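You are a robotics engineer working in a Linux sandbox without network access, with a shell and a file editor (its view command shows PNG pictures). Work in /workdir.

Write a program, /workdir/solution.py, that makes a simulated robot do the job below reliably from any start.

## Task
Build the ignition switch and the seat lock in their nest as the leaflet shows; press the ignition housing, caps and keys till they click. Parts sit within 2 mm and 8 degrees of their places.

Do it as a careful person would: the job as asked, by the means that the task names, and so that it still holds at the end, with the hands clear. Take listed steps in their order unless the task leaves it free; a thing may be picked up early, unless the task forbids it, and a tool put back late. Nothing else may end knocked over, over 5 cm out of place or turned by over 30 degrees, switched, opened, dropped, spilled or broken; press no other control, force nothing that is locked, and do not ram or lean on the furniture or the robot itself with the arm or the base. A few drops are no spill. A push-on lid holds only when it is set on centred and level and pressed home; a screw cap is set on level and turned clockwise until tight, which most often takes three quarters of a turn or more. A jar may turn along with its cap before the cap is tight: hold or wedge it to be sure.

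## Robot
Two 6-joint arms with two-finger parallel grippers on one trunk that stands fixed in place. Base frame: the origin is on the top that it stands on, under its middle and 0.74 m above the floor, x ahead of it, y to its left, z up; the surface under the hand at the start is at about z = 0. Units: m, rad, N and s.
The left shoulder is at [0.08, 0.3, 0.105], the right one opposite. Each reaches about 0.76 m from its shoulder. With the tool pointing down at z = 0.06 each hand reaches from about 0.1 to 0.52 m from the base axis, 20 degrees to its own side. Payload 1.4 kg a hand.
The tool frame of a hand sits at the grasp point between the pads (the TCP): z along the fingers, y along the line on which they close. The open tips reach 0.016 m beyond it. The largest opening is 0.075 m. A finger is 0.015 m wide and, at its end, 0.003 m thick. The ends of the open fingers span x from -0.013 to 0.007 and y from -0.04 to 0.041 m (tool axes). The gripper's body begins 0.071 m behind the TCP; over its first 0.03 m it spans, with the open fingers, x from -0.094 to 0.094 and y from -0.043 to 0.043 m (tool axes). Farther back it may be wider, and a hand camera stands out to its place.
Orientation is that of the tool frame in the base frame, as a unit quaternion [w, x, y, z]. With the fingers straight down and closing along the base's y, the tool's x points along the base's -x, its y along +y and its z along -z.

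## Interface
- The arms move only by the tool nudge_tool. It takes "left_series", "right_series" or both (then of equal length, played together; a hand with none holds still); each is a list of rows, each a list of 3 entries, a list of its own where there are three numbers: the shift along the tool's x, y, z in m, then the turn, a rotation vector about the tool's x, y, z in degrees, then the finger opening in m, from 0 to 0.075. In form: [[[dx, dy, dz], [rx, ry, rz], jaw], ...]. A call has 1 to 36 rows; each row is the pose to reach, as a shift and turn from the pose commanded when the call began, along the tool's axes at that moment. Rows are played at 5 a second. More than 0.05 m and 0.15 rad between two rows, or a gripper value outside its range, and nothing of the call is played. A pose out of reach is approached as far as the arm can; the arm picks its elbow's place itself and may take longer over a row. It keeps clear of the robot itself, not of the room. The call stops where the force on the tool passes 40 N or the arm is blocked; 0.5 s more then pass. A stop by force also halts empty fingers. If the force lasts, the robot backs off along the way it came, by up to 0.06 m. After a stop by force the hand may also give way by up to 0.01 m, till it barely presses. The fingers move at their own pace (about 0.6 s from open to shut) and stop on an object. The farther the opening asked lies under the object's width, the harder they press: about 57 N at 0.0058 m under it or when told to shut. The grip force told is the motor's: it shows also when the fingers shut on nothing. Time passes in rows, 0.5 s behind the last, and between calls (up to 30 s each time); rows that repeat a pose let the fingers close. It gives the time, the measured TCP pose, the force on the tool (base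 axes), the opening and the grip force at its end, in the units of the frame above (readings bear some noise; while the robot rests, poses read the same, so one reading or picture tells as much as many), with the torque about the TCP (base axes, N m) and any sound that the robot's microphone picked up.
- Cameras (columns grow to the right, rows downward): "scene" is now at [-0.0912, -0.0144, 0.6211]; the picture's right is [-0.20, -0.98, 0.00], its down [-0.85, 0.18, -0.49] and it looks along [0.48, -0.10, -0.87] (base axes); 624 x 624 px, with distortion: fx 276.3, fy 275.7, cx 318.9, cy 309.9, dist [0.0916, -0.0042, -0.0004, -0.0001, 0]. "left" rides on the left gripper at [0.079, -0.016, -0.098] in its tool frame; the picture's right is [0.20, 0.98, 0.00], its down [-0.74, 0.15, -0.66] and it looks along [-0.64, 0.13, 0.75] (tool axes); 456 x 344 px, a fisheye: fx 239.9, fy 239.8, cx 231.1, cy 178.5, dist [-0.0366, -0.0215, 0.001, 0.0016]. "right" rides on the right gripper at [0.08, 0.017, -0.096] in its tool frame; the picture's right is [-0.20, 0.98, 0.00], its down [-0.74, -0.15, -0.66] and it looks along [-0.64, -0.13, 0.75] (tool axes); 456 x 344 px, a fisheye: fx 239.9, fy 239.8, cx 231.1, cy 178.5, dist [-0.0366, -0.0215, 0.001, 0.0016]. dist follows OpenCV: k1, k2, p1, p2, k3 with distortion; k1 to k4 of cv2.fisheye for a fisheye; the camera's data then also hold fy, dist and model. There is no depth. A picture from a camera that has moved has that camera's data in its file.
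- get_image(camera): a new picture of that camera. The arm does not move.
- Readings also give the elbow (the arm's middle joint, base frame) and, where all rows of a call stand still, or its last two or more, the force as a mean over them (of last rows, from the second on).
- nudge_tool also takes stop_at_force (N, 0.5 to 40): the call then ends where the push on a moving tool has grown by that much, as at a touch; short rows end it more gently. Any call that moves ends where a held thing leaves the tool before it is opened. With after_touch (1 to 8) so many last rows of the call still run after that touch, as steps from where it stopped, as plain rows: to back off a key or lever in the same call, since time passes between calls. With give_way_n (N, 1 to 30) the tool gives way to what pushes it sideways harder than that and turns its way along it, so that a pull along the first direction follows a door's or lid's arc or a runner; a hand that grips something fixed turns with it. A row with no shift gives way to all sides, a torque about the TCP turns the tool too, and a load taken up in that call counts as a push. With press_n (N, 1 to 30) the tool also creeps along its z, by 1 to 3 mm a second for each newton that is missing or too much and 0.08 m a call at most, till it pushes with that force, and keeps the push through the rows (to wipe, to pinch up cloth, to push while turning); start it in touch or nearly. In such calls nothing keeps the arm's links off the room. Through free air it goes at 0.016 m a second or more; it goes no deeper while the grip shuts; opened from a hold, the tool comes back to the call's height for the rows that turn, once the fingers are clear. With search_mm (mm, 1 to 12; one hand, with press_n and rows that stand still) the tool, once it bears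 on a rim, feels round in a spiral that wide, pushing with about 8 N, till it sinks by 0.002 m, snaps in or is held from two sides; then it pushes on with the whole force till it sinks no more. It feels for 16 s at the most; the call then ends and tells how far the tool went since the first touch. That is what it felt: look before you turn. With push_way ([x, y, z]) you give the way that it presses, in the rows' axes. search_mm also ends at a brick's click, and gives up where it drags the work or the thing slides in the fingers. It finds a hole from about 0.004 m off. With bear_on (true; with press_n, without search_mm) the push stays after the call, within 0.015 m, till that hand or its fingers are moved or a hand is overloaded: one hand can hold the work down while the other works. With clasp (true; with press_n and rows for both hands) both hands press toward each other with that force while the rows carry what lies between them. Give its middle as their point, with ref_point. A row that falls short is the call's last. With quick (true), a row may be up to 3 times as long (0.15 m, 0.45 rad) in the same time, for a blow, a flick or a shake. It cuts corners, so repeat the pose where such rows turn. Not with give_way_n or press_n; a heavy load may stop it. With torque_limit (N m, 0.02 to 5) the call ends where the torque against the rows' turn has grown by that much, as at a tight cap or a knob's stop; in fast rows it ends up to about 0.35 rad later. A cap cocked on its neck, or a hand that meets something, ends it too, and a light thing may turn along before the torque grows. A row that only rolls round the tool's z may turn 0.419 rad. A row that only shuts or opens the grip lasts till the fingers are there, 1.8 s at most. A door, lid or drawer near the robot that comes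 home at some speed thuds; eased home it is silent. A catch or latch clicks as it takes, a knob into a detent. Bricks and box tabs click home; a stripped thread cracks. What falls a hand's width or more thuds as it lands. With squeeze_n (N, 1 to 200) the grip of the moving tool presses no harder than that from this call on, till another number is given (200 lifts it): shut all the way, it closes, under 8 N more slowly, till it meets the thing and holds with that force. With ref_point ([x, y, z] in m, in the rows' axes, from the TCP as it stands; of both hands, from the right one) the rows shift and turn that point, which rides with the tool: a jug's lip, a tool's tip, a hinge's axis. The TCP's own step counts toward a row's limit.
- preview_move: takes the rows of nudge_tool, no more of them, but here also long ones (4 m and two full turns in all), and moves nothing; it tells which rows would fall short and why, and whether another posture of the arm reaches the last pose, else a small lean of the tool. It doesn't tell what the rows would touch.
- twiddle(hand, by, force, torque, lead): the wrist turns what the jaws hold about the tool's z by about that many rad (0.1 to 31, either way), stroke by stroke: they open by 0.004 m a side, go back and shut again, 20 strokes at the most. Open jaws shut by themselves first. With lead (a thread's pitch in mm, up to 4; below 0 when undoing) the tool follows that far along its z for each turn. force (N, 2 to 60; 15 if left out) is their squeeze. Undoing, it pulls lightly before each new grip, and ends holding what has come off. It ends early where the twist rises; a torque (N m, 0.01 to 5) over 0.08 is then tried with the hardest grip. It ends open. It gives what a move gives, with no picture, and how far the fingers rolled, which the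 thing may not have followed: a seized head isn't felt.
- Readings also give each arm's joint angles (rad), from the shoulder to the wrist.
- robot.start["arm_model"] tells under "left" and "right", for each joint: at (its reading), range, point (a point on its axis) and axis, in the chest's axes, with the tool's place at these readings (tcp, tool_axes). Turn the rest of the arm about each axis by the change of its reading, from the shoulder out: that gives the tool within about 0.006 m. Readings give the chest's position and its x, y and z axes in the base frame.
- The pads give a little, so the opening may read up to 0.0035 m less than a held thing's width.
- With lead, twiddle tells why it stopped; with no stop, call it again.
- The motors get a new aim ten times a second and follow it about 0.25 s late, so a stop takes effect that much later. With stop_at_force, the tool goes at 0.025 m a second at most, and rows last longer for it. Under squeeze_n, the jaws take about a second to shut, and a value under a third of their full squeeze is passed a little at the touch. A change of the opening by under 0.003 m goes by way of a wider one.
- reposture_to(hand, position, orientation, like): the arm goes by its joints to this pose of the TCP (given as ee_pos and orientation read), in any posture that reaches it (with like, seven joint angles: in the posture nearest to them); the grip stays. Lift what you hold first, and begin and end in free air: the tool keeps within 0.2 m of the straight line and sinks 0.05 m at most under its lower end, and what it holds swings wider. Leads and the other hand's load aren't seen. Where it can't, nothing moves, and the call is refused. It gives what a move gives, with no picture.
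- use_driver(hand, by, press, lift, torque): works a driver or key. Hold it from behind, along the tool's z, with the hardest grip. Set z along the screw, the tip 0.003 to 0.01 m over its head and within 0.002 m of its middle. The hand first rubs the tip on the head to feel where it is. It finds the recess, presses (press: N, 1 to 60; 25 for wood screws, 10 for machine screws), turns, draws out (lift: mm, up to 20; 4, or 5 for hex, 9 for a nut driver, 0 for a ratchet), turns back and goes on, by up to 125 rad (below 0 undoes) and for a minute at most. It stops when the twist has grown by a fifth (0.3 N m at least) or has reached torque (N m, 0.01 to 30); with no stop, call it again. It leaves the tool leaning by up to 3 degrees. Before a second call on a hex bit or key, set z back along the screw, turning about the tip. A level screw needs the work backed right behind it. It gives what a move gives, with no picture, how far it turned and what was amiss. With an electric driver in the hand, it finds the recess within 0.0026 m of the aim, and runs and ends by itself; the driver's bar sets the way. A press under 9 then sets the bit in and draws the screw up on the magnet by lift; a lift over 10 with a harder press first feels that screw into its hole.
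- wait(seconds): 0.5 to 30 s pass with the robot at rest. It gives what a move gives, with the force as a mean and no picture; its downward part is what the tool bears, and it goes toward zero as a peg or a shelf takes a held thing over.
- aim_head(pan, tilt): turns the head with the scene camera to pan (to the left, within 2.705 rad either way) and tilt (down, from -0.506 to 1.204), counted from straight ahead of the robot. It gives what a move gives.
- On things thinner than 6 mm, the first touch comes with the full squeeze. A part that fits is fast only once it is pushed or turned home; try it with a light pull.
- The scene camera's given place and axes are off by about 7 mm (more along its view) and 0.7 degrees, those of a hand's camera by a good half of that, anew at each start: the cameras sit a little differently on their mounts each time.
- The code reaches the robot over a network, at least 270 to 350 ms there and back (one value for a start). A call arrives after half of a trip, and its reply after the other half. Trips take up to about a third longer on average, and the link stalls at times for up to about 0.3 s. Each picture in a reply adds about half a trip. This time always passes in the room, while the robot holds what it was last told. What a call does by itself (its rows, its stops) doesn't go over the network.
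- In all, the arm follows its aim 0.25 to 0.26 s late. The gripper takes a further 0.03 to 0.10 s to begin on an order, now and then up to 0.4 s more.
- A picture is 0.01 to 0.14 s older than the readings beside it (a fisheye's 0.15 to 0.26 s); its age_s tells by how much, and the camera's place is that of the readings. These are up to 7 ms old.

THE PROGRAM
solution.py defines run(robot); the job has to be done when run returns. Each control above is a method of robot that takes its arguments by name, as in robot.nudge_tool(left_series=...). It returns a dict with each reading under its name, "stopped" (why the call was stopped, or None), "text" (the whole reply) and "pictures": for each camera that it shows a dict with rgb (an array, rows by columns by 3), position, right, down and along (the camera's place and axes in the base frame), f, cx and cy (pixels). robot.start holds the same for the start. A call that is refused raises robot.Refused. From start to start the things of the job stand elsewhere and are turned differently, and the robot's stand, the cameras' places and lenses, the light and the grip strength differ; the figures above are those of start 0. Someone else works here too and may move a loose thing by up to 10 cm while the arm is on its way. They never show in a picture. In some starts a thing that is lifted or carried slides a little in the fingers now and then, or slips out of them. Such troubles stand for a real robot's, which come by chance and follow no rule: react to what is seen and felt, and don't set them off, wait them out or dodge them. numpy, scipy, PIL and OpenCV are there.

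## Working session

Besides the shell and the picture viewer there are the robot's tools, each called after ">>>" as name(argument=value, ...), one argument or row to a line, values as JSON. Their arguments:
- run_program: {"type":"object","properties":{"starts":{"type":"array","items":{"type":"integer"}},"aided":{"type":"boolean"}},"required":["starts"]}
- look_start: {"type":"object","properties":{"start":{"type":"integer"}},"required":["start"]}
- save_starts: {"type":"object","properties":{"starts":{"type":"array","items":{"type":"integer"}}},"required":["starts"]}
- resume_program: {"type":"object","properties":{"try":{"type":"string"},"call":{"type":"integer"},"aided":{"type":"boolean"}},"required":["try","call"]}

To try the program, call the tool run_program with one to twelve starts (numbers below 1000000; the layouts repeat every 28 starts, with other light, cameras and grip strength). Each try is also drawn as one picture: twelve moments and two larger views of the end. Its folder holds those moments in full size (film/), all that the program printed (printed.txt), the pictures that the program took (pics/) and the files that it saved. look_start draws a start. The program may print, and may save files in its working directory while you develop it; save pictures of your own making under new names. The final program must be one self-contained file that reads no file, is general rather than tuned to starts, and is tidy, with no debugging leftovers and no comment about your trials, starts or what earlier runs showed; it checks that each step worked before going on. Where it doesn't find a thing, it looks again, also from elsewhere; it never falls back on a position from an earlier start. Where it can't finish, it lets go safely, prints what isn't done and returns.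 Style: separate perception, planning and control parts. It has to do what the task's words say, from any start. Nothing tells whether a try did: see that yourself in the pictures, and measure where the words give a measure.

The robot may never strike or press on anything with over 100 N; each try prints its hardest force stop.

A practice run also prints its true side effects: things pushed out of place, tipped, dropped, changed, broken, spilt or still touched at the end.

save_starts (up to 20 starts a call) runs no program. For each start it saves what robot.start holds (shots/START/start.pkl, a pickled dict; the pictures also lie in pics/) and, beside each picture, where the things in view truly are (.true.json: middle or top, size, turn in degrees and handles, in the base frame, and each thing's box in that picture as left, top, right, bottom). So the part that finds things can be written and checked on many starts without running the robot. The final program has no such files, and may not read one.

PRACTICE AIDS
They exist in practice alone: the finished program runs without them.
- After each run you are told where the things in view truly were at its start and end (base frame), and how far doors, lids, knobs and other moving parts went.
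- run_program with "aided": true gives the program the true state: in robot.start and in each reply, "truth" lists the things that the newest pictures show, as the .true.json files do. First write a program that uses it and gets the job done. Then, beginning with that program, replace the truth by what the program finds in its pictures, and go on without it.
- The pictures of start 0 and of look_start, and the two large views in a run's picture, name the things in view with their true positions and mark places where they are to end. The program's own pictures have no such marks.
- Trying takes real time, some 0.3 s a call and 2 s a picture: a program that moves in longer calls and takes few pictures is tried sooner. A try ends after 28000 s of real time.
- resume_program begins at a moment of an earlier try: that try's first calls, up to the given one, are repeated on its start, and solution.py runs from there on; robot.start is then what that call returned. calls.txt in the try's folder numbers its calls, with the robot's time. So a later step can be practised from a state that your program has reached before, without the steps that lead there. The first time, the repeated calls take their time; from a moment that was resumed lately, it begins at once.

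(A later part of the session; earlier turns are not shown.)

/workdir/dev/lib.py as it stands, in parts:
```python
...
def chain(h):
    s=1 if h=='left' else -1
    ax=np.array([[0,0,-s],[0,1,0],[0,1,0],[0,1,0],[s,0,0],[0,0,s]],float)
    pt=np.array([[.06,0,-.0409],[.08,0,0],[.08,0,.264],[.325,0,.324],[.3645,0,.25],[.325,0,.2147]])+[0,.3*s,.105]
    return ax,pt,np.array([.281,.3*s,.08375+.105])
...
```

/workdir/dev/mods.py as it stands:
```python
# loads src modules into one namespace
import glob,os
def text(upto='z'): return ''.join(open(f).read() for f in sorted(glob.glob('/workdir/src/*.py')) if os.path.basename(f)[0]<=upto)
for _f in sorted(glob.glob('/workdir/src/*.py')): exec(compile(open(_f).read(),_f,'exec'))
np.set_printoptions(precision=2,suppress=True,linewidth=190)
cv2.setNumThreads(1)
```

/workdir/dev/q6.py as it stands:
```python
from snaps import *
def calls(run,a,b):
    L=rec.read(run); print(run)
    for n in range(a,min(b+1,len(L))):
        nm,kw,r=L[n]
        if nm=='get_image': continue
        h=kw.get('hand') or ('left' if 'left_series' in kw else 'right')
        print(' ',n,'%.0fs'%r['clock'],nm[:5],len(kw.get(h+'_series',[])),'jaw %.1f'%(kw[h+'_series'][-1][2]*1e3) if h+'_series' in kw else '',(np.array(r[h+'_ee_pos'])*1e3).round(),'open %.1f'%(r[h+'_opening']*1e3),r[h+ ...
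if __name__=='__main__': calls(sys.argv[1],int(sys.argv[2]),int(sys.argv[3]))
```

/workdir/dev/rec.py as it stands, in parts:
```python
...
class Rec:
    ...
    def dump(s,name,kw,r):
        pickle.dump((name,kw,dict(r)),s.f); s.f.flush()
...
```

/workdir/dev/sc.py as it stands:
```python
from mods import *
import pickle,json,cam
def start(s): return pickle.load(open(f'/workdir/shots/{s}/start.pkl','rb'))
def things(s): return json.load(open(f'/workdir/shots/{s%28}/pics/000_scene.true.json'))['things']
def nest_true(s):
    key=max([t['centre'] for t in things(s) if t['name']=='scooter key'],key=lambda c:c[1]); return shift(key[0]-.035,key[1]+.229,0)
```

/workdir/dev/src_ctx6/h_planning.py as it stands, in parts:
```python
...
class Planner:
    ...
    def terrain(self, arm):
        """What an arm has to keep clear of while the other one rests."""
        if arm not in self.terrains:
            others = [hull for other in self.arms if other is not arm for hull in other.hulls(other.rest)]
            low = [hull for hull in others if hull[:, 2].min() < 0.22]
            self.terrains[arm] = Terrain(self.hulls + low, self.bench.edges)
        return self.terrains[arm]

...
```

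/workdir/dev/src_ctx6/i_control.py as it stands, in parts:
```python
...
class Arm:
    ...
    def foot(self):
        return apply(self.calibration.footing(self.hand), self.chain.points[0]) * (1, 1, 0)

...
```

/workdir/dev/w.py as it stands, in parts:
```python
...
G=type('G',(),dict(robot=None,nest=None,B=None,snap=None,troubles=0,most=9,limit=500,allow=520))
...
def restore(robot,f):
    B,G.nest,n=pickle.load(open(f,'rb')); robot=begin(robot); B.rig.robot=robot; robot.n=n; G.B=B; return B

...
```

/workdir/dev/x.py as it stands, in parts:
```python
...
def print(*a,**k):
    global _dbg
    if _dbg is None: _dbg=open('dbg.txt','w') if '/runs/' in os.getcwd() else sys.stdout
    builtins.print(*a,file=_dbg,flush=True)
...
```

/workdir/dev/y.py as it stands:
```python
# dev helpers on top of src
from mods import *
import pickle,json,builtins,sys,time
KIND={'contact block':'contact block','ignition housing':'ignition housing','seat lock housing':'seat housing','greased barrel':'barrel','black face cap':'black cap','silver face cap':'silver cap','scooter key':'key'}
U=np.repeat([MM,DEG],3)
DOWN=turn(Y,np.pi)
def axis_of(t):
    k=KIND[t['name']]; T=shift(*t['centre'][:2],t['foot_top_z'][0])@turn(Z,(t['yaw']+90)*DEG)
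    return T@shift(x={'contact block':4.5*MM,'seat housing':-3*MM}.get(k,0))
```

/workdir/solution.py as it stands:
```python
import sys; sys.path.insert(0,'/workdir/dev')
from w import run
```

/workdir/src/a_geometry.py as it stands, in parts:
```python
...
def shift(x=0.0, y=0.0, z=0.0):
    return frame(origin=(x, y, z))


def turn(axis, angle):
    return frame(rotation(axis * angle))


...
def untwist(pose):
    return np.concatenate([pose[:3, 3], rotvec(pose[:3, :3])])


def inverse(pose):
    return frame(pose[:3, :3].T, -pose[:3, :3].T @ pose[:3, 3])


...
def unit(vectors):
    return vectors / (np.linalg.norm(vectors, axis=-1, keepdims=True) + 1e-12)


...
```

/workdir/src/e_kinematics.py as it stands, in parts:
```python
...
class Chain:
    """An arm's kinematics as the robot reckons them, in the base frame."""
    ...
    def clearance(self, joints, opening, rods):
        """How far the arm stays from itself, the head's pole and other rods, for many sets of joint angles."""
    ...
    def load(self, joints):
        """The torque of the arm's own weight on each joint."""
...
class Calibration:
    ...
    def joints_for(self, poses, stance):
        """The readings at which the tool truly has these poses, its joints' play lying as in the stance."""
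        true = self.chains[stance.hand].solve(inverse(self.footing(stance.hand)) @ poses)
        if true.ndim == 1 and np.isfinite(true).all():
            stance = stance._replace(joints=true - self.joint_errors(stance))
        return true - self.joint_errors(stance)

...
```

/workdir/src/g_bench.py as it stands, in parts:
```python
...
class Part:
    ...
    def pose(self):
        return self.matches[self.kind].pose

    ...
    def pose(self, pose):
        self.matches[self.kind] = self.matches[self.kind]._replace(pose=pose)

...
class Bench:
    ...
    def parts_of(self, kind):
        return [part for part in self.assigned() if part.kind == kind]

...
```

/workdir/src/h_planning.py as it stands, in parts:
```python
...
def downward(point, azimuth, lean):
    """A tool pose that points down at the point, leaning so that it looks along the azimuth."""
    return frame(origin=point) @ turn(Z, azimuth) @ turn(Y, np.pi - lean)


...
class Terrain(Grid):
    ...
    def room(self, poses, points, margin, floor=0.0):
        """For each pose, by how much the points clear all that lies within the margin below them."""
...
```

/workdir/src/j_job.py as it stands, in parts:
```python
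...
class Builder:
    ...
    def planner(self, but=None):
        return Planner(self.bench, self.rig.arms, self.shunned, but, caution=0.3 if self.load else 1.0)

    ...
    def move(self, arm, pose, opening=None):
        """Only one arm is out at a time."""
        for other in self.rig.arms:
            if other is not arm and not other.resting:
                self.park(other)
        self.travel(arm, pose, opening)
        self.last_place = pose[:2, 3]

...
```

```bash
cd /workdir; cat dev/pr4.py | head -60; ls runs/021_start19/pics | tail -5; ls runs/021_start1010/pics | grep -n '184\|22[0-9]'; cat dev/p1.py | head -40
```

```text
from y import *
import mods
def segd(P,a,b):
    t=np.clip((P-a)@(b-a)/((b-a)@(b-a)),0,1); return np.linalg.norm(P-a-t[:,None]*(b-a),axis=1).min()
def gaps(c,o,oq,q):
    T,pl,_=c.forward(q); H=apply(T,c.HAND); op=o.forward(oq)[1]; F=np.vstack([np.linspace(pl[2],pl[3],8),np.linspace(pl[1],pl[2],6)]); Z0=np.zeros(3)
    pole=lambda P:min(segd(P,Z0,Z*.105),segd(P,Z*.08,np.array([-.15,0,.55])))
    return np.array([min(segd(H,pl[0]*(1,1,0),pl[1]),segd(H,pl[1],pl[2])),pole(H),pole(F)-.03,min(segd(H,op[0]*(1,1,0),op[1]),segd(H,op[1],op[2]))-.02])
def run(robot):
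    rig=Rig(robot); rng=np.random.default_rng(int(abs(robot.start['left_ee_pos'][2])*1e4+abs(robot.start['right_ee_pos'][2])*1e7))
    for arm in rig.arms:
        s=1 if arm.hand=='left' else -1
        q=arm.chain.solve(shift(*arm.foot[:2])@turn(Z,s*30*DEG)@downward((.21,0,.12),0,0)); arm.follow(arm.rows([arm.stance.joints,q]))
    out=[]; t0=time.time(); home=[a.stance.joints for a in rig.arms]
    for k,arm in enumerate(rig.arms):
        c=arm.chain; other=rig.arms[1-k]; o,oq=other.chain,other.stance.joints; s=1-2*k
        q=c.solve(shift(*arm.foot[:2])@turn(Z,-s*45*DEG)@downward((.27,0,.12),0,0)); arm.follow(arm.rows([arm.stance.joints,q])); q0=arm.stance.joints
        ok=lambda q:np.isfinite(q).all() and (q>c.low+.03).all() and (q<c.high-.03).all() and q[2]>.35
        n=0
        while n<300 and time.time()-t0<300*(k+1):
            kind=rng.choice([0,0,0,0,1,1,2,3,3]); mid=[arm.foot,np.zeros(3),np.array([-.05,-s*.15,0]),other.foot][kind]
            while True:
                a=rng.uniform(0,7); r=rng.uniform(.04,.2); p=mid+(r*np.cos(a),r*np.sin(a),rng.uniform(.015,.15))
                deep=c.solve(downward(p,rng.uniform(0,7),rng.uniform(-45,45)*DEG))
                if not ok(deep) or p[0]<-.1: continue
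                g=gaps(c,o,oq,deep)
                if g.min()>.03 or g.argmin()!=kind: continue
                for _ in range(20):
                    safe=deep+rng.normal(0,1,6)*(.25,.25,.35,.2,.15,.3)
                    if ok(safe) and c.pose(safe)[2,3]>.01 and gaps(c,o,oq,safe).min()>.09: break
                else: continue
                Q=np.vstack([np.linspace(q0,safe,9)[1:],np.linspace(safe,deep,29)[1:]])
                if min(gaps(c,o,oq,q).min() for q in Q[:8])>.07: break
            steps=[untwist(inverse(arm.commanded)@T) for T in c.pose(Q)]
            try: r=robot.preview_move(**{arm.hand+'_series':[[list(st[:3]),list(st[3:]/DEG),.03] for st in steps]})
            except robot.Refused as e: print(e); continue
            out.append((arm.hand,kind,Q,oq,{k:v for k,v in r.items() if k!='pictures'})); n+=1
        arm.follow(arm.rows([arm.stance.joints,home[k]]))
    pickle.dump((out,{a.hand:a.chain for a in rig.arms}),open('probe.pkl','wb')); print(len(out),time.time()-t0); print(out[0][-1]['text'][:600])
152_left.png
154_left.json
154_left.png
157_left.json
157_left.png
127:221_left.json
128:221_left.png
129:224_right.json
130:224_right.png
131:228_left.json
132:228_left.png
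# offline planner test on saved starts with true part poses
from y import *
import sc,sys,time
class R:
    Refused=KeyError
def world(s):
    r=R(); r.start=sc.start(s); B=Builder(r); rig=B.rig; pic=r.start['pictures']['scene']
    nest=Bench.find_nest(rig.scene_view(pic)); rig.calibration.stand=inverse(nest); B.bench=b=Bench(rig.calibration); b.survey(rig.scene_view(pic))
    Nt=sc.nest_true(s); ns=len(b.spots)
    for t in sc.things(s):
        if t['name'] in KIND and KIND[t['name']]!='key': b.add_part(KIND[t['name']],inverse(Nt)@axis_of(t),None)
    b.spots=[]
    return B,b,ns
def jump(arm,q): arm.stance=arm.stance._replace(joints=q)
if __name__=='__main__':
  for s in map(int,sys.argv[1:]):
    t0=time.time(); B,b,ns=world(s); out=[]
    for a in B.rig.arms:
        P=B.planner(); p=P.rest_pose(a); path=P.path(a,p,.075); jump(a,path[-1]); a.rest=path[-1]; out.append('%.0f/%d'%(path[-1][0]/DEG,len(path)))
    out.append('cal %s'%[len(list(B.planner().calibration_poses(a))) for a in B.rig.arms])
    out.append('view %s'%''.join('.' if B.planner().viewpoint(p.spot) else 'X' for p in b.parts))
    for st in STEPS:
        for it in range(3):
            ps=b.parts_of(st.kind)
            if not ps: out.append('none'); break
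            m,part=min(((Route(B.planner(but=p),st).pick(p),p) for p in ps),key=lambda x:x[0].cost)
            if m.arm is None: out.append('XXX'); b.parts.remove(part); break
            g=m.grips.poses[m.index]; a=m.arm; lean=tilt_of(part.pose@g@DOWN)/DEG
            p1=B.planner().path(a,shift(z=HOVER)@part.pose@g,m.grips.width+SLACK); b.parts.remove(part)
            if p1: jump(a,p1[-1])
            load=Load(a,st.kind,m.grips.width,inverse(g),inverse(g)); p2=B.planner().path(a,shift(z=m.place.depth+.014)@m.place.pose@g,m.grips.width,load)
            out.append('%s%.1f%s%s%s%s'%(a.hand[0],m.cost,'@%.0f'%lean if lean>3 else '','' if m.place.in_nest else 'S','' if p1 else '!1','' if p2 else '!2')); jump(a,a.rest)
            if m.place.in_nest: break
            b.add_part(st.kind,m.place.pose,None)
        b.add_built(st.kind,st.home)
    builtins.print(s,ns,len(b.cartons),*out,'%.0fs'%(time.time()-t0))
```

View /workdir/runs/021_start19/film.png

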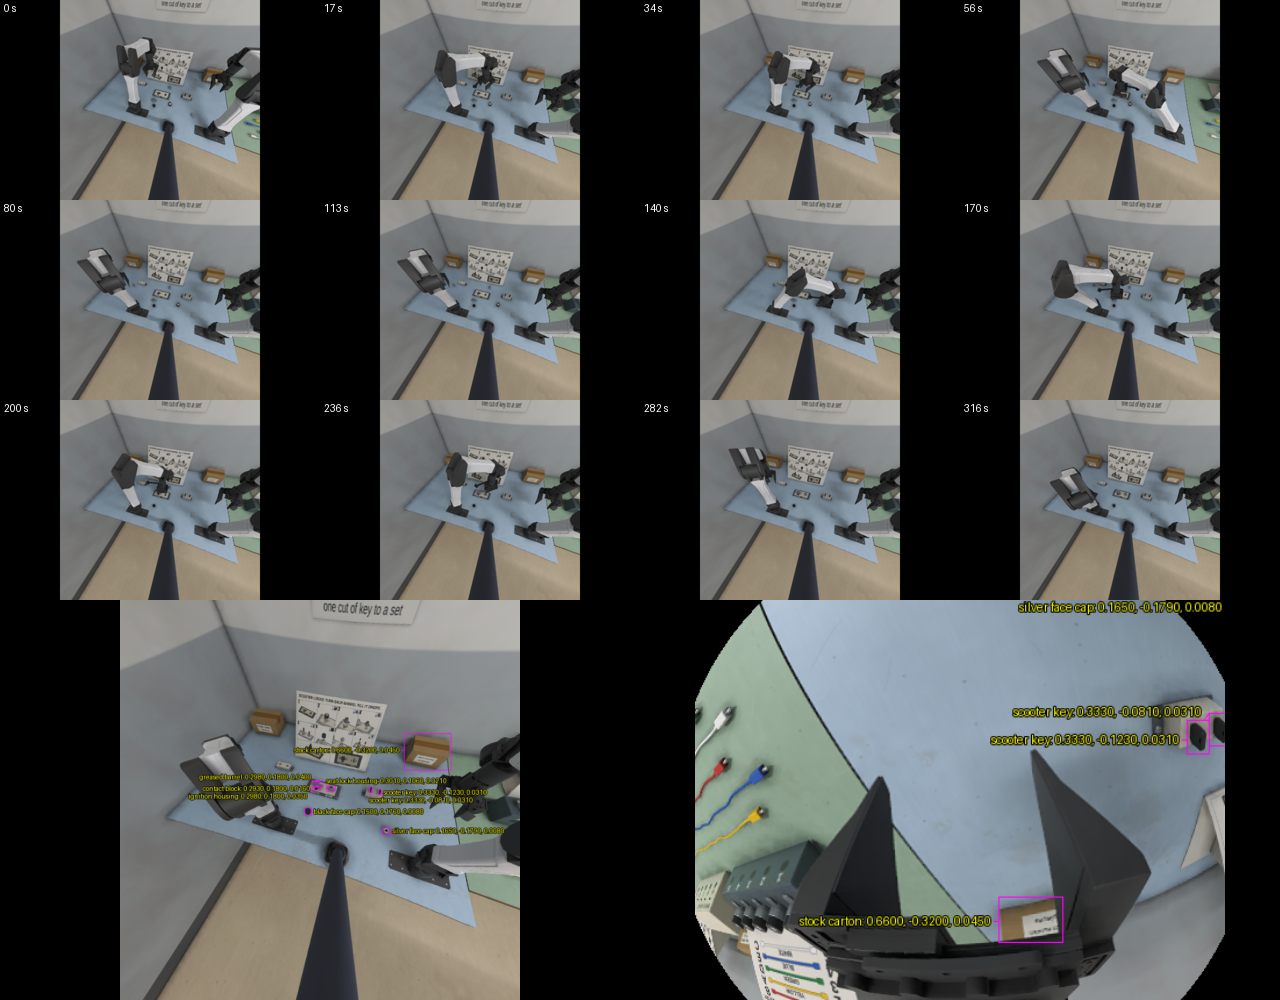

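```bash
cd /workdir/dev; cat > g1.py <<'E'
from y import *
import w
B,nest,n=pickle.load(open('/workdir/runs/021_start19/c137.pkl','rb'))
part=B.bench.parts_of('barrel')[0]; print(part.pose[:3,3]/MM,[a.foot/MM for a in B.rig.arms],B.rig.arms[0].chain.low,B.rig.arms[0].chain.high)
P=B.planner(but=part)
for arm in B.rig.arms:
  R=[]
  for az in range(0,360,10):
    for lean in range(-80,81,10):
      for side in (-20,-10,0,10,20):
        g=downward(np.array([0,0,29])*MM,az*DEG,lean*DEG)@turn(X,side*DEG)@shift(-MM,0,-12*MM); T=part.pose@g
        q=arm.calibration.joints_for(T,arm.stance)
        if not np.isfinite(q).all(): continue
        lee=np.minimum(q-arm.chain.low,arm.chain.high-q).min()
        if lee<0: continue
        rods=[rod for o in B.rig.arms if o is not arm for rod in o.chain.rods(o.rest)]
        c=arm.chain.clearance(q[None],.027,rods)[0]; c0=arm.chain.clearance(q[None],.027,[])[0]
        R.append((c/MM,c0/MM,az,lean,side,lee,P.terrain.room(T[None],P.BODY,12)[0]/MM,q))
  R.sort(key=lambda r:-r[0]); print(arm.hand,len(R))
  for r in [r for r in R if r[4]==0][:8]+R[:6]: print(np.round(r[:-1],2),r[-1].round(2))
E
python g1.py; cd ..; python dev/q6.py 021_start19 126 131
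```

```text
[-175.99  199.47   -0.26] [array([-234.71,  154.18,    0.  ]), array([-233.14, -448.42,    0.  ])] [-2.58 -1.54  0.03 -1.54  0.03 -2.06] [3.02 2.06 3.05 1.54 3.11 2.06]
left 1760
[ 17.57  17.57 120.   -70.     0.     0.05 -32.3 ] [-0.71  0.78  2.11  1.49  1.55 -0.01]
[ 15.67  15.67 110.   -70.     0.     0.05 -32.31] [-0.59  0.78  2.11  1.49  1.6  -0.03]
[ 13.36  13.36 120.   -60.     0.     0.12 -12.2 ] [-0.71  0.61  2.17  1.42  1.55 -0.01]
[ 13.07  13.07 130.   -70.     0.     0.06 -32.29] [-0.84  0.77  2.11  1.48  1.5   0.01]
[ 12.96  12.96 130.   -60.     0.     0.12 -12.19] [-0.83  0.6   2.17  1.42  1.51  0.02]
[ 11.04  11.04 110.   -60.     0.     0.12 -12.2 ] [-0.59  0.61  2.17  1.42  1.6  -0.03]
[ 10.85  10.85 100.   -70.     0.     0.05 -32.31] [-0.46  0.78  2.11  1.48  1.64 -0.05]
[ 10.51  10.51 130.   -50.     0.     0.18   9.16] [-0.83  0.42  2.24  1.35  1.51  0.04]
[ 20.52  20.52 130.   -50.   -20.     0.16  -8.36] [-0.57  0.47  2.22  1.38  1.66  0.19]
[ 19.49  19.49 130.   -60.   -20.     0.1  -25.81] [-0.59  0.64  2.15  1.43  1.64  0.14]
[ 19.33  19.33 130.   -40.   -20.     0.21  10.22] [-0.55  0.31  2.28  1.32  1.68  0.25]
[ 18.85  18.85 130.   -70.   -10.     0.05 -36.59] [-0.72  0.78  2.1   1.49  1.56  0.05]
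[ 18.84  18.84 130.   -70.   -20.     0.04 -41.61] [-0.6   0.8   2.1   1.5   1.62  0.09]
[ 18.22  18.22 130.   -30.   -20.     0.26  29.36] [-0.52  0.13  2.34  1.27  1.71  0.32]
right 221
[-20.98 133.74 200.    70.     0.     0.79 -38.52] [ 1.32  0.94  1.23 -0.16  0.83 -0.31]
[-21.33 147.34 220.    80.     0.     0.35 -54.48] [ 1.24  1.19  0.87 -0.04  0.38 -0.41]
[-21.73 131.9  200.    80.     0.     0.73 -59.91] [ 1.3   0.96  1.39 -0.57  0.76 -0.15]
[-21.87 118.16 190.    80.     0.     0.85 -59.89] [ 1.34  0.9   1.52 -0.68  0.98 -0.08]
[-21.89 146.19 210.    70.     0.     0.62 -36.04] [ 1.29  1.05  0.98  0.1   0.65 -0.47]
[-22.74 140.59 210.    80.     0.     0.53 -54.47] [ 1.26  1.05  1.19 -0.38  0.56 -0.24]
[-26.42 144.27 210.    60.     0.     0.56 -15.65] [ 1.32  1.18  0.59  0.57  0.77 -0.62]
[-28.49  13.62 120.    80.     0.     0.57 -66.3 ] [ 1.7   1.    1.27 -0.43  2.54  0.29]
[-16.66 142.39  50.   -30.   -20.     0.02  29.45] [1.33 1.19 0.54 0.87 1.19 2.04]
[-18.74 149.73 240.    70.    20.     0.47 -42.74] [ 1.27  1.19  0.7   0.38  0.5  -0.76]
[-19.52 148.65 230.    70.    10.     0.47 -38.98] [ 1.27  1.25  0.55  0.5   0.5  -0.74]
[-20.47 131.65 210.    70.    10.     0.81 -38.93] [ 1.32  0.93  1.26 -0.19  0.84 -0.36]
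[-20.48 142.52 230.    70.    20.     0.63 -42.72] [ 1.29  1.01  1.1  -0.03  0.66 -0.54]
[-20.67 146.37 240.    80.    20.     0.35 -57.85] [ 1.24  1.17  0.93 -0.12  0.38 -0.44]
021_start19
  126 302s nudge 13 jaw 33.0 [122. 350.  85.] open 32.5 0.2 [-1.3, 0.6, 1.0]  
  128 306s nudge 2 jaw 27.0 [121. 349.  85.] open 26.3 0.1 [0.2, 0.2, -0.5]  
  129 307s nudge 6 jaw 27.0 [121. 350.  72.] open 26.3 0.0 [1.1, 0.0, 0.9]  
  130 308s nudge 5 jaw 27.0 [121. 350.  72.] open 26.3 0.1 [-0.6, -0.7, 1.4]  
  131 309s nudge 5 jaw 27.0 [121. 350.  72.] open 26.3 0.0 [0.7, -0.3, 0.9]  
```

```bash
cd /workdir/dev; ls ../shots | tr '\n' ' '; cat sc.py | head -30; cat > g2.py <<'E'
from y import *
import sc,os
for s in sorted(map(int,os.listdir('/workdir/shots')),key=lambda s:(s%28,s)):
    st=sc.start(s); ch=[Chain(st,h) for h in HANDS]; feet=[c.points[0][:2] for c in ch]+[np.zeros(2)]
    T=[t for t in sc.things(s) if t['name'] in KIND and KIND[t['name']]!='key']
    d=[(min(np.linalg.norm(np.array(t['centre'][:2])-f) for f in feet),KIND[t['name']],t['centre'][:2]) for t in T]
    m=min(d)
    if m[0]<.17 or len(T)<7: print(s%28,s,len(T),'%.0f'%(m[0]/MM),m[1],m[2],sc.nest_true(s)[:2,3].round(3))
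E
python g2.py
```

```text
0 1 10 11 12 13 14 15 16 17 18 19 2 20 21 22 23 24 25 26 27 3 4 5 6 7 8 9 from mods import *
import pickle,json,cam
def start(s): return pickle.load(open(f'/workdir/shots/{s}/start.pkl','rb'))
def things(s): return json.load(open(f'/workdir/shots/{s%28}/pics/000_scene.true.json'))['things']
def nest_true(s):
    key=max([t['centre'] for t in things(s) if t['name']=='scooter key'],key=lambda c:c[1]); return shift(key[0]-.035,key[1]+.229,0)
0 0 7 143 ignition housing [0.177, 0.218] [ 0.3 -0.1]
2 2 7 131 barrel [0.014, 0.177] [ 0.25 -0.  ]
4 4 7 135 silver cap [0.135, -0.009] [ 0.3  -0.05]
5 5 7 113 ignition housing [0.092, -0.066] [ 0.3 -0.1]
6 6 7 155 contact block [0.134, 0.078] [0.3  0.05]
7 7 7 114 barrel [0.11, 0.031] [ 0.3  -0.05]
9 9 7 143 seat housing [0.165, 0.203] [ 0.3 -0. ]
10 10 7 137 barrel [0.126, 0.18] [0.3  0.05]
11 11 7 140 silver cap [0.133, -0.045] [ 0.3  -0.05]
14 14 7 153 barrel [0.208, 0.263] [0.3 0.1]
15 15 7 146 barrel [0.154, 0.188] [ 0.25 -0.  ]
16 16 7 104 contact block [0.157, -0.261] [ 0.3  -0.05]
17 17 7 122 silver cap [0.159, -0.228] [ 0.3 -0. ]
19 19 6 153 black cap [0.15, 0.176] [0.3  0.15]
20 20 7 164 ignition housing [0.193, 0.203] [ 0.3  -0.05]
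21 21 7 161 ignition housing [0.11, 0.118] [ 0.3  -0.05]
23 23 7 100 black cap [0.096, -0.027] [ 0.3 -0. ]
24 24 7 99 seat housing [0.098, 0.012] [ 0.25 -0.05]
25 25 7 148 seat housing [0.146, -0.023] [ 0.3 -0. ]
26 26 7 102 barrel [0.132, 0.227] [ 0.3 -0. ]
27 27 7 131 silver cap [0.172, -0.232] [0.3  0.05]
```

```bash
cd /workdir/dev; cat > pr5.py <<'E'
from y import *
import w
def run(robot):
    B=w.restore(robot,'/workdir/runs/021_start19/c115.pkl'); B2=pickle.load(open('/workdir/runs/021_start19/c137.pkl','rb'))[0]
    part=B2.bench.parts_of('barrel')[0]; arm=B.rig.arms[0]; w.G.limit=1e9
    B.move(arm,shift(*arm.foot[:2])@turn(Z,20*DEG)@downward((.24,0,.11),0,0),.027)
    P=B.planner(); R=[]
    for az in range(0,360,10):
      for lean in range(-60,61,10):
        for side in (-30,-20,-10,0,10,20,30):
          g=downward(np.array([0,0,29])*MM,az*DEG,lean*DEG)@turn(X,side*DEG)@shift(-MM,0,-12*MM); T=part.pose@g
          q=arm.calibration.joints_for(T,arm.stance)
          if not np.isfinite(q).all() or np.minimum(q-arm.chain.low,arm.chain.high-q).min()<.02 or P.terrain.room(T[None],P.BODY,6)[0]<3*MM: continue
          R.append((arm.chain.clearance(q[None],.027,[])[0]/MM,az,lean,side,T,q))
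    R.sort(key=lambda r:-r[0]); R=[r for r in R if r[3]==0][:50]+[r for r in R if r[3]][:150:2]; out=[]
    for c,az,lean,side,T,q in R:
        away=unit((T[:3,3]-arm.foot)*(1,1,0)); q1=arm.calibration.joints_for(shift(*away*.06)@T,arm.stance)
        if not np.isfinite(q1).all(): continue
        Q=np.vstack([np.linspace(arm.stance.joints,q1,13)[1:],np.linspace(q1,q,21)[1:]])
        steps=[untwist(inverse(arm.commanded)@T) for T in arm.chain.pose(Q)]
        r=robot.preview_move(left_series=[[list(st[:3]),list(st[3:]/DEG),.027] for st in steps])
        out.append((c,az,lean,side,Q,{k:v for k,v in r.items() if k!='pictures'}))
    pickle.dump((out,arm.chain),open('probe.pkl','wb')); print(out[0][-1]['text'][:900]); print(out[-1][-1]['text'][:900])
E
cd ..; printf "import sys; sys.path.insert(0,'/workdir/dev')\nfrom pr5 import run\n" > solution.py
```

```text
(no output)
```

>>> resume_program(
  try="021_start19",
  call=115,
  aided=true,
)

```text
start 19: the program ran to its end; ended at 320 s after 126 calls; force stops 0; side effects: none; picture: runs/022_start19/film.png
truly, at the start (base frame, m): contact block middle [0.213, 0.036, 0.01], turned 105.0 degrees; seat lock housing middle [0.409, 0.089, 0.015], turned -110.0 degrees; greased barrel middle [0.317, 0.475, 0.017], turned 171.0 degrees; ignition housing middle [0.206, 0.201, 0.015], turned 102.0 degrees; black face cap middle [0.15, 0.176, 0.008], turned -34.0 degrees; silver face cap middle [0.165, -0.179, 0.008], turned -94.0 degrees; scooter key middle [0.333, -0.081, 0.031], turned -90.0 degrees; scooter key middle [0.333, -0.123, 0.031], turned -90.0 degrees; leaflet middle [0.569, 0.169, 0.133], turned -90.0 degrees; stock carton middle [0.66, -0.32, 0.045], turned -94.0 degrees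; stock carton middle [0.65, 0.63, 0.045], turned -84.0 degrees
truly, at the end (base frame, m): contact block middle [0.294, 0.18, 0.016], turned -90.0 degrees; seat lock housing middle [0.301, 0.106, 0.021], turned -89.0 degrees; greased barrel middle [0.298, 0.18, 0.04], turned 89.0 degrees; ignition housing middle [0.298, 0.18, 0.035], turned 90.0 degrees; black face cap middle [0.15, 0.176, 0.008], turned -34.0 degrees; silver face cap middle [0.165, -0.179, 0.008], turned -94.0 degrees; scooter key middle [0.333, -0.081, 0.031], turned -90.0 degrees; scooter key middle [0.333, -0.123, 0.031], turned -90.0 degrees; leaflet middle [0.569, 0.169, 0.133], turned -90.0 degrees; stock carton middle [0.66, -0.32, 0.045], turned -94.0 degrees; stock carton middle [0.65, 0.63, 0.045], turned -84.0 degrees
every row is in reach
every row is in reach
```

```bash
cd /workdir/dev; cat > g3.py <<'E'
from y import *
import re,glob
out,chain=pickle.load(open(sorted(glob.glob('/workdir/runs/*_start19/probe.pkl'))[-1],'rb'))
print(len(out))
for c,az,lean,side,Q,r in out:
    ok='every row' in r['text']
    if side==0 or not ok: print('%.0f'%c,az,lean,side,'OK' if ok else r['text'][:110].replace('\n',' | '),end=' ; ' if ok else '\n')
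print([ (round(c),az,lean,side) for c,az,lean,side,Q,r in out if side and 'every row' in r['text']])
print([r for *_,r in out if 'every row' not in r['text']][0])
E
python g3.py | cut -c1-700 | head -60
```

```text
125
11 130 -50 0 OK ; 8 120 -50 0 OK ; 7 140 -40 0 OK ; 7 140 -50 0 OK ; 5 110 -50 0 OK ; 4 130 -40 0 OK ; 3 140 -30 0 OK ; 2 100 -50 0 OK ; 2 150 -20 0 left hand would fall short: row 31, 32 (row 31: the arm would meet the robot's body; short by 0.003 m and 0.0 
1 150 -30 0 left hand would fall short: row 32 (row 32: the arm would meet the robot's body; short by 0.005 m and 0.0 rad;
0 150 -40 0 left hand would fall short: row 32 (row 32: the arm would meet the robot's body; short by 0.004 m and 0.0 rad;
0 120 -40 0 OK ; -0 90 -50 0 OK ; -0 150 -50 0 OK ; -1 140 -20 0 left hand would fall short: row 32 (row 32: the arm would meet the robot's body; short by 0.005 m and 0.0 rad;
-2 150 -10 0 left hand would fall short: row 31, 32 (row 31: the arm would meet the robot's body; short by 0.003 m and 0.0 
-2 140 -10 0 left hand would fall short: row 29, 30, 31, 32 (row 29: the arm would meet the robot's body; short by 0.004 m 
-2 80 -50 0 OK ; -3 130 -30 0 left hand would fall short: row 32 (row 32: the arm would meet the robot's body; short by 0.006 m and 0.0 rad;
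-3 110 -40 0 OK ; -5 160 -20 0 left hand would fall short: row 30, 31, 32 (row 30: the arm would meet the robot's body; short by 0.004 m and 
-6 160 -30 0 left hand would fall short: row 30, 31, 32 (row 30: the arm would meet the robot's body; short by 0.004 m and 
-6 160 -40 0 left hand would fall short: row 30, 31, 32 (row 30: the arm would meet the robot's body; short by 0.004 m and 
-6 100 -40 0 left hand would fall short: row 32 (row 32: the arm would meet the robot's body; short by 0.004 m and 0.0 rad;
-7 160 -50 0 left hand would fall short: row 30, 31, 32 (row 30: the arm would meet the robot's body; short by 0.004 m and 
-7 140 0 0 left hand would fall short: row 26, 27, 28, 29, 30, 31, 32 (row 26: the arm would meet the robot's body; short
-8 90 -40 0 left hand would fall short: row 32 (row 32: the arm would meet the robot's body; short by 0.004 m and 0.0 rad;
-8 70 -50 0 OK ; -8 120 -30 0 left hand would fall short: row 29, 30, 31, 32 (row 29: the arm would meet the robot's body; short by 0.003 m 
-9 70 -40 0 left hand would fall short: row 31, 32 (row 31: the arm would meet the robot's body; short by 0.005 m and 0.0 
-9 80 -40 0 left hand would fall short: row 32 (row 32: the arm would meet the robot's body; short by 0.006 m and 0.0 rad;
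-9 160 -10 0 left hand would fall short: row 31, 32 (row 31: the arm would meet the robot's body; short by 0.005 m and 0.0 
-10 130 -20 0 left hand would fall short: row 27, 28, 29, 30, 31, 32 (row 27: the arm would meet the robot's body; short by 
-11 170 -20 0 left hand would fall short: row 29, 30, 31, 32 (row 29: the arm would meet the robot's body; short by 0.004 m 
-11 170 -30 0 left hand would fall short: row 28, 29, 30, 31, 32 (row 28: the arm would meet the robot's body; short by 0.00
-12 60 -20 0 left hand would fall short: row 25, 26, 27, 28, 29, 30, 31, 32 (row 25: the arm would meet the robot's body; s
-12 70 -10 0 left hand would fall short: row 20, 21, 22, 23, 24, 25, 26, 27, 28, 29, 30, 31, 32 (row 20: the arm would meet
-12 170 -40 0 left hand would fall short: row 28, 29, 30, 31, 32 (row 28: the arm would meet the robot's body; short by 0.00
-12 150 0 0 left hand would fall short: row 30, 31, 32 (row 30: the arm would meet the robot's body; short by 0.004 m and 
-12 170 -50 0 left hand would fall short: row 28, 29, 30, 31, 32 (row 28: the arm would meet the robot's body; short by 0.00
-13 60 -30 0 left hand would fall short: row 27, 28, 29, 30, 31, 32 (row 27: the arm would meet the robot's body; short by 
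-13 60 -40 0 left hand would fall short: row 30, 31, 32 (row 30: the arm would meet the robot's body; short by 0.005 m and 
-13 110 -30 0 left hand would fall short: row 28, 29, 30, 31, 32 (row 28: the arm would meet the robot's body; short by 0.00
-13 70 -30 0 left hand would fall short: row 26, 27, 28, 29, 30, 31, 32 (row 26: the arm would meet the robot's body; short
-13 60 -50 0 left hand would fall short: row 32 (row 32: the arm would meet the robot's body; short by 0.003 m and 0.0 rad;
-14 130 -10 0 left hand would fall short: row 21, 22, 23, 24, 25, 26, 27, 28, 29, 30, 31, 32 (row 21: the arm would meet the
-14 70 -20 0 left hand would fall short: row 23, 24, 25, 26, 27, 28, 29, 30, 31, 32 (row 23: the arm would meet the robot's
-15 140 10 0 left hand would fall short: row 17, 18, 19, 20, 21, 22, 23, 24, 25, 26, 27, 28, 29, 30, 31, 32 (row 17: the ar
-16 130 0 0 left hand would fall short: row 16, 17, 18, 19, 20, 21, 22, 23, 24, 25, 26, 27, 28, 29, 30, 31, 32 (row 16: th
-16 180 -30 0 left hand would fall short: row 27, 28, 29, 30, 31, 32 (row 27: the arm would meet the robot's body; short by 
2 90 -10 20 left hand would fall short: row 26, 27, 28, 29, 30, 31, 32 (row 26: the arm would meet the robot's body; short
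2 110 0 -30 left hand would fall short: row 20, 21, 22, 23, 24, 25, 26, 27, 28, 29, 30, 31, 32 (row 20: the arm would meet
1 80 -20 20 left hand would fall short: row 32 (row 32: the arm would meet the robot's body; short by 0.004 m and 0.0 rad;
0 80 -10 20 left hand would fall short: row 32 (row 32: the arm would meet the robot's body; short by 0.003 m and 0.0 rad;
-0 90 -20 20 left hand would fall short: row 29, 30, 31, 32 (row 29: the arm would meet the robot's body; short by 0.005 m 
-2 100 0 30 left hand would fall short: row 27, 28, 29, 30, 31, 32 (row 27: the arm would meet the robot's body; short by 
-3 100 -30 -30 left hand would fall short: row 26, 27, 28, 29, 30, 31, 32 (row 26: the arm would meet the robot's body; short
-3 110 0 30 left hand would fall short: row 15, 16, 17, 18, 19, 20, 21, 22, 23, 24, 25, 26, 27, 28, 29, 30, 31, 32 (row 15
-4 100 -40 -20 left hand would fall short: row 32 (row 32: the arm would meet the robot's body; short by 0.005 m and 0.0 rad;
-4 110 -20 -20 left hand would fall short: row 25, 26, 27, 28, 29, 30, 31, 32 (row 25: the arm would meet the robot's body; s
-4 100 -20 -30 left hand would fall short: row 21, 22, 23, 24, 25, 26, 27, 28, 29, 30, 31, 32 (row 21: the arm would meet the
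-4 100 0 20 left hand would fall short: row 16, 17, 18, 19, 20, 21, 22, 23, 24, 25, 26, 27, 28, 29, 30, 31, 32 (row 16: th
-5 160 -20 10 left hand would fall short: row 27, 28, 29, 30, 31, 32 (row 27: the arm would meet the robot's body; short by 
-5 120 -20 -10 left hand would fall short: row 27, 28, 29, 30, 31, 32 (row 27: the arm would meet the robot's body; short by 
-6 70 -30 10 left hand would fall short: row 31, 32 (row 31: the arm would meet the robot's body; short by 0.004 m and 0.0 
-6 80 -20 10 left hand would fall short: row 26, 27, 28, 29, 30, 31, 32 (row 26: the arm would meet the robot's body; short
-6 100 -10 -30 left hand would fall short: row 14, 15, 16, 17, 18, 19, 20, 21, 22, 23, 24, 25, 26, 27, 28, 29, 30, 31, 32 (ro
-6 110 0 -20 left hand would fall short: row 12, 13, 14, 15, 16, 17, 18, 19, 20, 21, 22, 23, 24, 25, 26, 27, 28, 29, 30, 31
-6 70 -20 10 left hand would fall short: row 29, 30, 31, 32 (row 29: the arm would meet the robot's body; short by 0.004 m 
-6 120 -40 20 left hand would fall short: row 32 (row 32: the arm would meet the robot's body; short by 0.005 m and 0.0 rad;
-7 90 0 20 left hand would fall short: row 26, 27, 28, 29, 30, 31, 32 (row 26: the arm would meet the robot's body; short
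-7 160 -30 10 left hand would fall short: row 27, 28, 29, 30, 31, 32 (row 27: the arm would meet the robot's body; short by 
-7 110 -20 30 left hand would fall short: row 26, 27, 28, 29, 30, 31, 32 (row 26: the arm would meet the robot's body; short
```

```bash
cd /workdir; cat src/f_survey.py | sed -n 1,120p; python dev/q6.py 021_start1010 238 249
```

```text
# ======================================================================== perception: the table from above

class Grid:
    """Square cells on the table round a middle; rows run along x."""

    HALF = np.array([0.5, 0.8])

    def __init__(self, cell, middle=(0, 0)):
        self.cell, self.low = cell, np.array(middle) - self.HALF
        self.size = tuple(np.round(2 * self.HALF / cell).astype(int))

    def place(self, cells):
        return self.low + np.asarray(cells) * self.cell

    def fill(self, image, points, value):
        """Paints the convex outline of some points into an image of the grid."""
        cells = np.clip((points[:, :2] - self.low) / self.cell, -2e4, 2e4)[:, ::-1]
        cv2.fillConvexPoly(image, cv2.convexHull(np.round(cells * 8).astype(np.int32)), value, shift=3)

    def disc(self, radius):
        return cv2.getStructuringElement(cv2.MORPH_ELLIPSE, (2 * round(radius / self.cell) + 1,) * 2)

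    def peaks(self, image, apart, least):
        """The places of the image's peaks, the highest first."""
        cells = np.argwhere((image >= cv2.dilate(image, self.disc(apart))) & (image > least))
        return list(self.place(cells[np.argsort(-image[tuple(cells.T)])]))


class Overview(Grid):
    """A view laid out on a level: its brightness, and its hue (0 for the blue mat, more for warmer things)."""

    CELL = 2.5 * MM

    def __init__(self, view, level=0.0, middle=(0, 0)):
        super().__init__(self.CELL, middle)
        self.view, self.level = view, level
        self.points = np.dstack([self.place(np.moveaxis(np.indices(self.size), 0, 2)), np.full(self.size, level)])
        pixels = view.pixels(self.points)
        light = np.log(sample(blur(view.rgb, 0.6), pixels) + 8) - np.log(view.mat + 8).astype(np.float32)
        self.brightness, self.hue = light.mean(2), light[..., 0] - light[..., 2]
        self.seen = sample(view.valid, pixels) > 0.99
        self.seen &= ~self.behind(view.robot)

    def behind(self, hulls):
        """The cells that the convex pieces cover in the view."""
        eye, covered = self.view.eye, np.zeros(self.size, np.uint8)
        for hull in hulls:
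            if hull[:, 2].min() < eye[2]:
                drop = np.maximum(eye[2] - hull[:, 2:], 0.01)
                self.fill(covered, eye + (hull - eye) * (eye[2] - self.level) / drop, 1)
        return covered > 0

    def has_seen(self, spot):
        """Whether the spot and all round it are in sight."""
        return self.seen[np.linalg.norm(self.points[..., :2] - spot, axis=2) < 25 * MM].all()

    def mat_edges(self):
        """The least and the most x and y of the mat."""
        mat = cv2.morphologyEx((self.seen & (self.hue < 0.07)).astype(np.uint8), cv2.MORPH_OPEN, self.disc(10 * MM))
        _, labels, sizes, _ = cv2.connectedComponentsWithStats(mat)
        mat = np.isin(labels, 1 + np.flatnonzero(sizes[1:, cv2.CC_STAT_AREA] * self.cell ** 2 > 0.01))
        spans = [np.flatnonzero(mat.sum(axis) * self.cell > 0.04)[[0, -1]] for axis in (1, 0)]
        return self.place(np.transpose(spans))

    def crop(self, edges):
        self.seen &= ((self.points[..., :2] > edges[0]) & (self.points[..., :2] < edges[1])).all(2)
        return self

    def cartons(self):
        """Convex pieces that enclose the brown things."""
        count, labels, sizes, _ = cv2.connectedComponentsWithStats((self.seen & (self.hue > 0.55)).astype(np.uint8))
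        hulls = []
        for label in range(1, count):
            if sizes[label, cv2.CC_STAT_AREA] * self.cell ** 2 > 0.001:
                outline = self.place(cv2.convexHull(np.argwhere(labels == label))[:, 0])
                hulls.append(np.vstack([np.insert(outline, 2, z, axis=1) for z in (0, 0.1)]))
        return hulls

    def leaflet(self):
        """The best match for the straight edge on which the white leaflet stands."""
        white = (np.clip((self.hue - 0.15) / 0.08, -1, 1) * self.seen).astype(np.float32)
        offsets = np.dstack(np.mgrid[-110:111, -110:111]) * self.cell
        best = Match(-1, None)
        for yaw in np.arange(-30, 31, 1.5) * DEG:
            ahead, aside = np.moveaxis(offsets @ rotation(Z * yaw)[:2, :2], 2, 0)
            inside = (ahead > 0) & (np.abs(aside) < 0.21)
            kernel = (np.abs(ahead) < 0.025) * (np.abs(aside) < 0.25) * np.where(inside, 1, -1).astype(np.float32)
            _, top, _, where = cv2.minMaxLoc(cv2.filter2D(white, -1, kernel / np.abs(kernel).sum(), borderType=0))
            if top > best.score:
                best = Match(top, shift(*self.place(where[::-1])) @ turn(Z, yaw))
        return best

    def fixture(self, name, known):
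        """The best match for a fixture among the cream-coloured things."""
        free = self.seen & ~self.behind(known)
        cream = blur((free & (self.hue > 0.27) & (self.hue < 0.55)).astype(np.float32), 15 * MM / self.cell)
        matches = [best_match(self.view, SHAPES[name], [shift(*spot) @ turn(Z, yaw * DEG) for yaw in range(-30, 31, 10)],
                              reach=20, across=40) for spot in self.peaks(cream, 60 * MM, 0.25)[:8]]
        return max(matches, key=score_of, default=Match(-1, None))

    def open_ground(self, known):
        return cv2.erode((self.seen & ~self.behind(known)).astype(np.float32), self.disc(7.5 * MM))

    def detail(self, free):
        """Brightness and hue less their surroundings, within the free cells."""
        layers, free = np.dstack([self.brightness, 1.5 * self.hue]), free[..., None]
        return (layers - blur(layers * free, 4) / (blur(free, 4) + 1e-3)) * free

    def odd_spots(self, free):
        """Where something small stands out from the mat, within the free cells."""
        return self.peaks(np.sqrt(blur((self.detail(free) ** 2).sum(2), 2.5)), 25 * MM, 0.09)

    def fresh_spots(self, before, known):
        """Where something shows that an earlier overview from the same place does not have."""
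        free = self.open_ground(known) * before.open_ground([])
        now, then = self.detail(free), before.detail(free)
        change, gain = (blur(image.sum(2), 2.5) for image in ((now - then) ** 2, now ** 2 - then ** 2))
        return self.peaks(np.sqrt(change) * (gain > -0.5 * change), 25 * MM, 0.07)
021_start1010
  238 700s nudge 14 jaw 75.0 [345. 486.  61.] open 75.2 0.0 [1.9, 0.9, 0.8]  
  240 710s nudge 36 jaw 75.0 [ 140. -216.  109.] open 75.2 0.0 [-1.8, 7.1, -3.1]  
  241 712s nudge 2 jaw 75.0 [ 141. -214.   86.] open 75.2 0.0 [-1.0, 4.8, -1.0]  
  242 713s nudge 2 jaw 75.0 [ 142. -214.   87.] open 75.2 0.0 [-0.2, 3.7, -1.5]  
  243 721s nudge 36 jaw 75.0 [217. 447. 121.] open 75.2 0.0 [1.2, 1.2, 0.9]  
  244 723s nudge 5 jaw 75.0 [185. 451. 118.] open 75.2 0.1 [-1.4, -1.0, -1.0]  
  245 726s nudge 12 jaw 75.0 [ 118. -340.  112.] open 74.5 0.0 [0.1, -0.7, 0.6]  
  246 730s nudge 14 jaw 75.0 [ 179. -445.  116.] open 74.5 0.0 [0.3, -0.7, 0.7]  
  247 733s nudge 19 jaw 75.0 [118. 446. 147.] open 75.2 0.1 [-0.7, -0.2, -0.6] stopped in row 9 (left hand): the arm was blocked; 
  248 736s nudge 15 jaw 75.0 [ 35. 371. 101.] open 75.2 0.1 [-0.3, 2.0, 1.1]  
  249 738s nudge 8 jaw 75.0 [ 35. 371. 102.] open 75.2 0.0 [-0.1, 2.0, 0.4]  
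```

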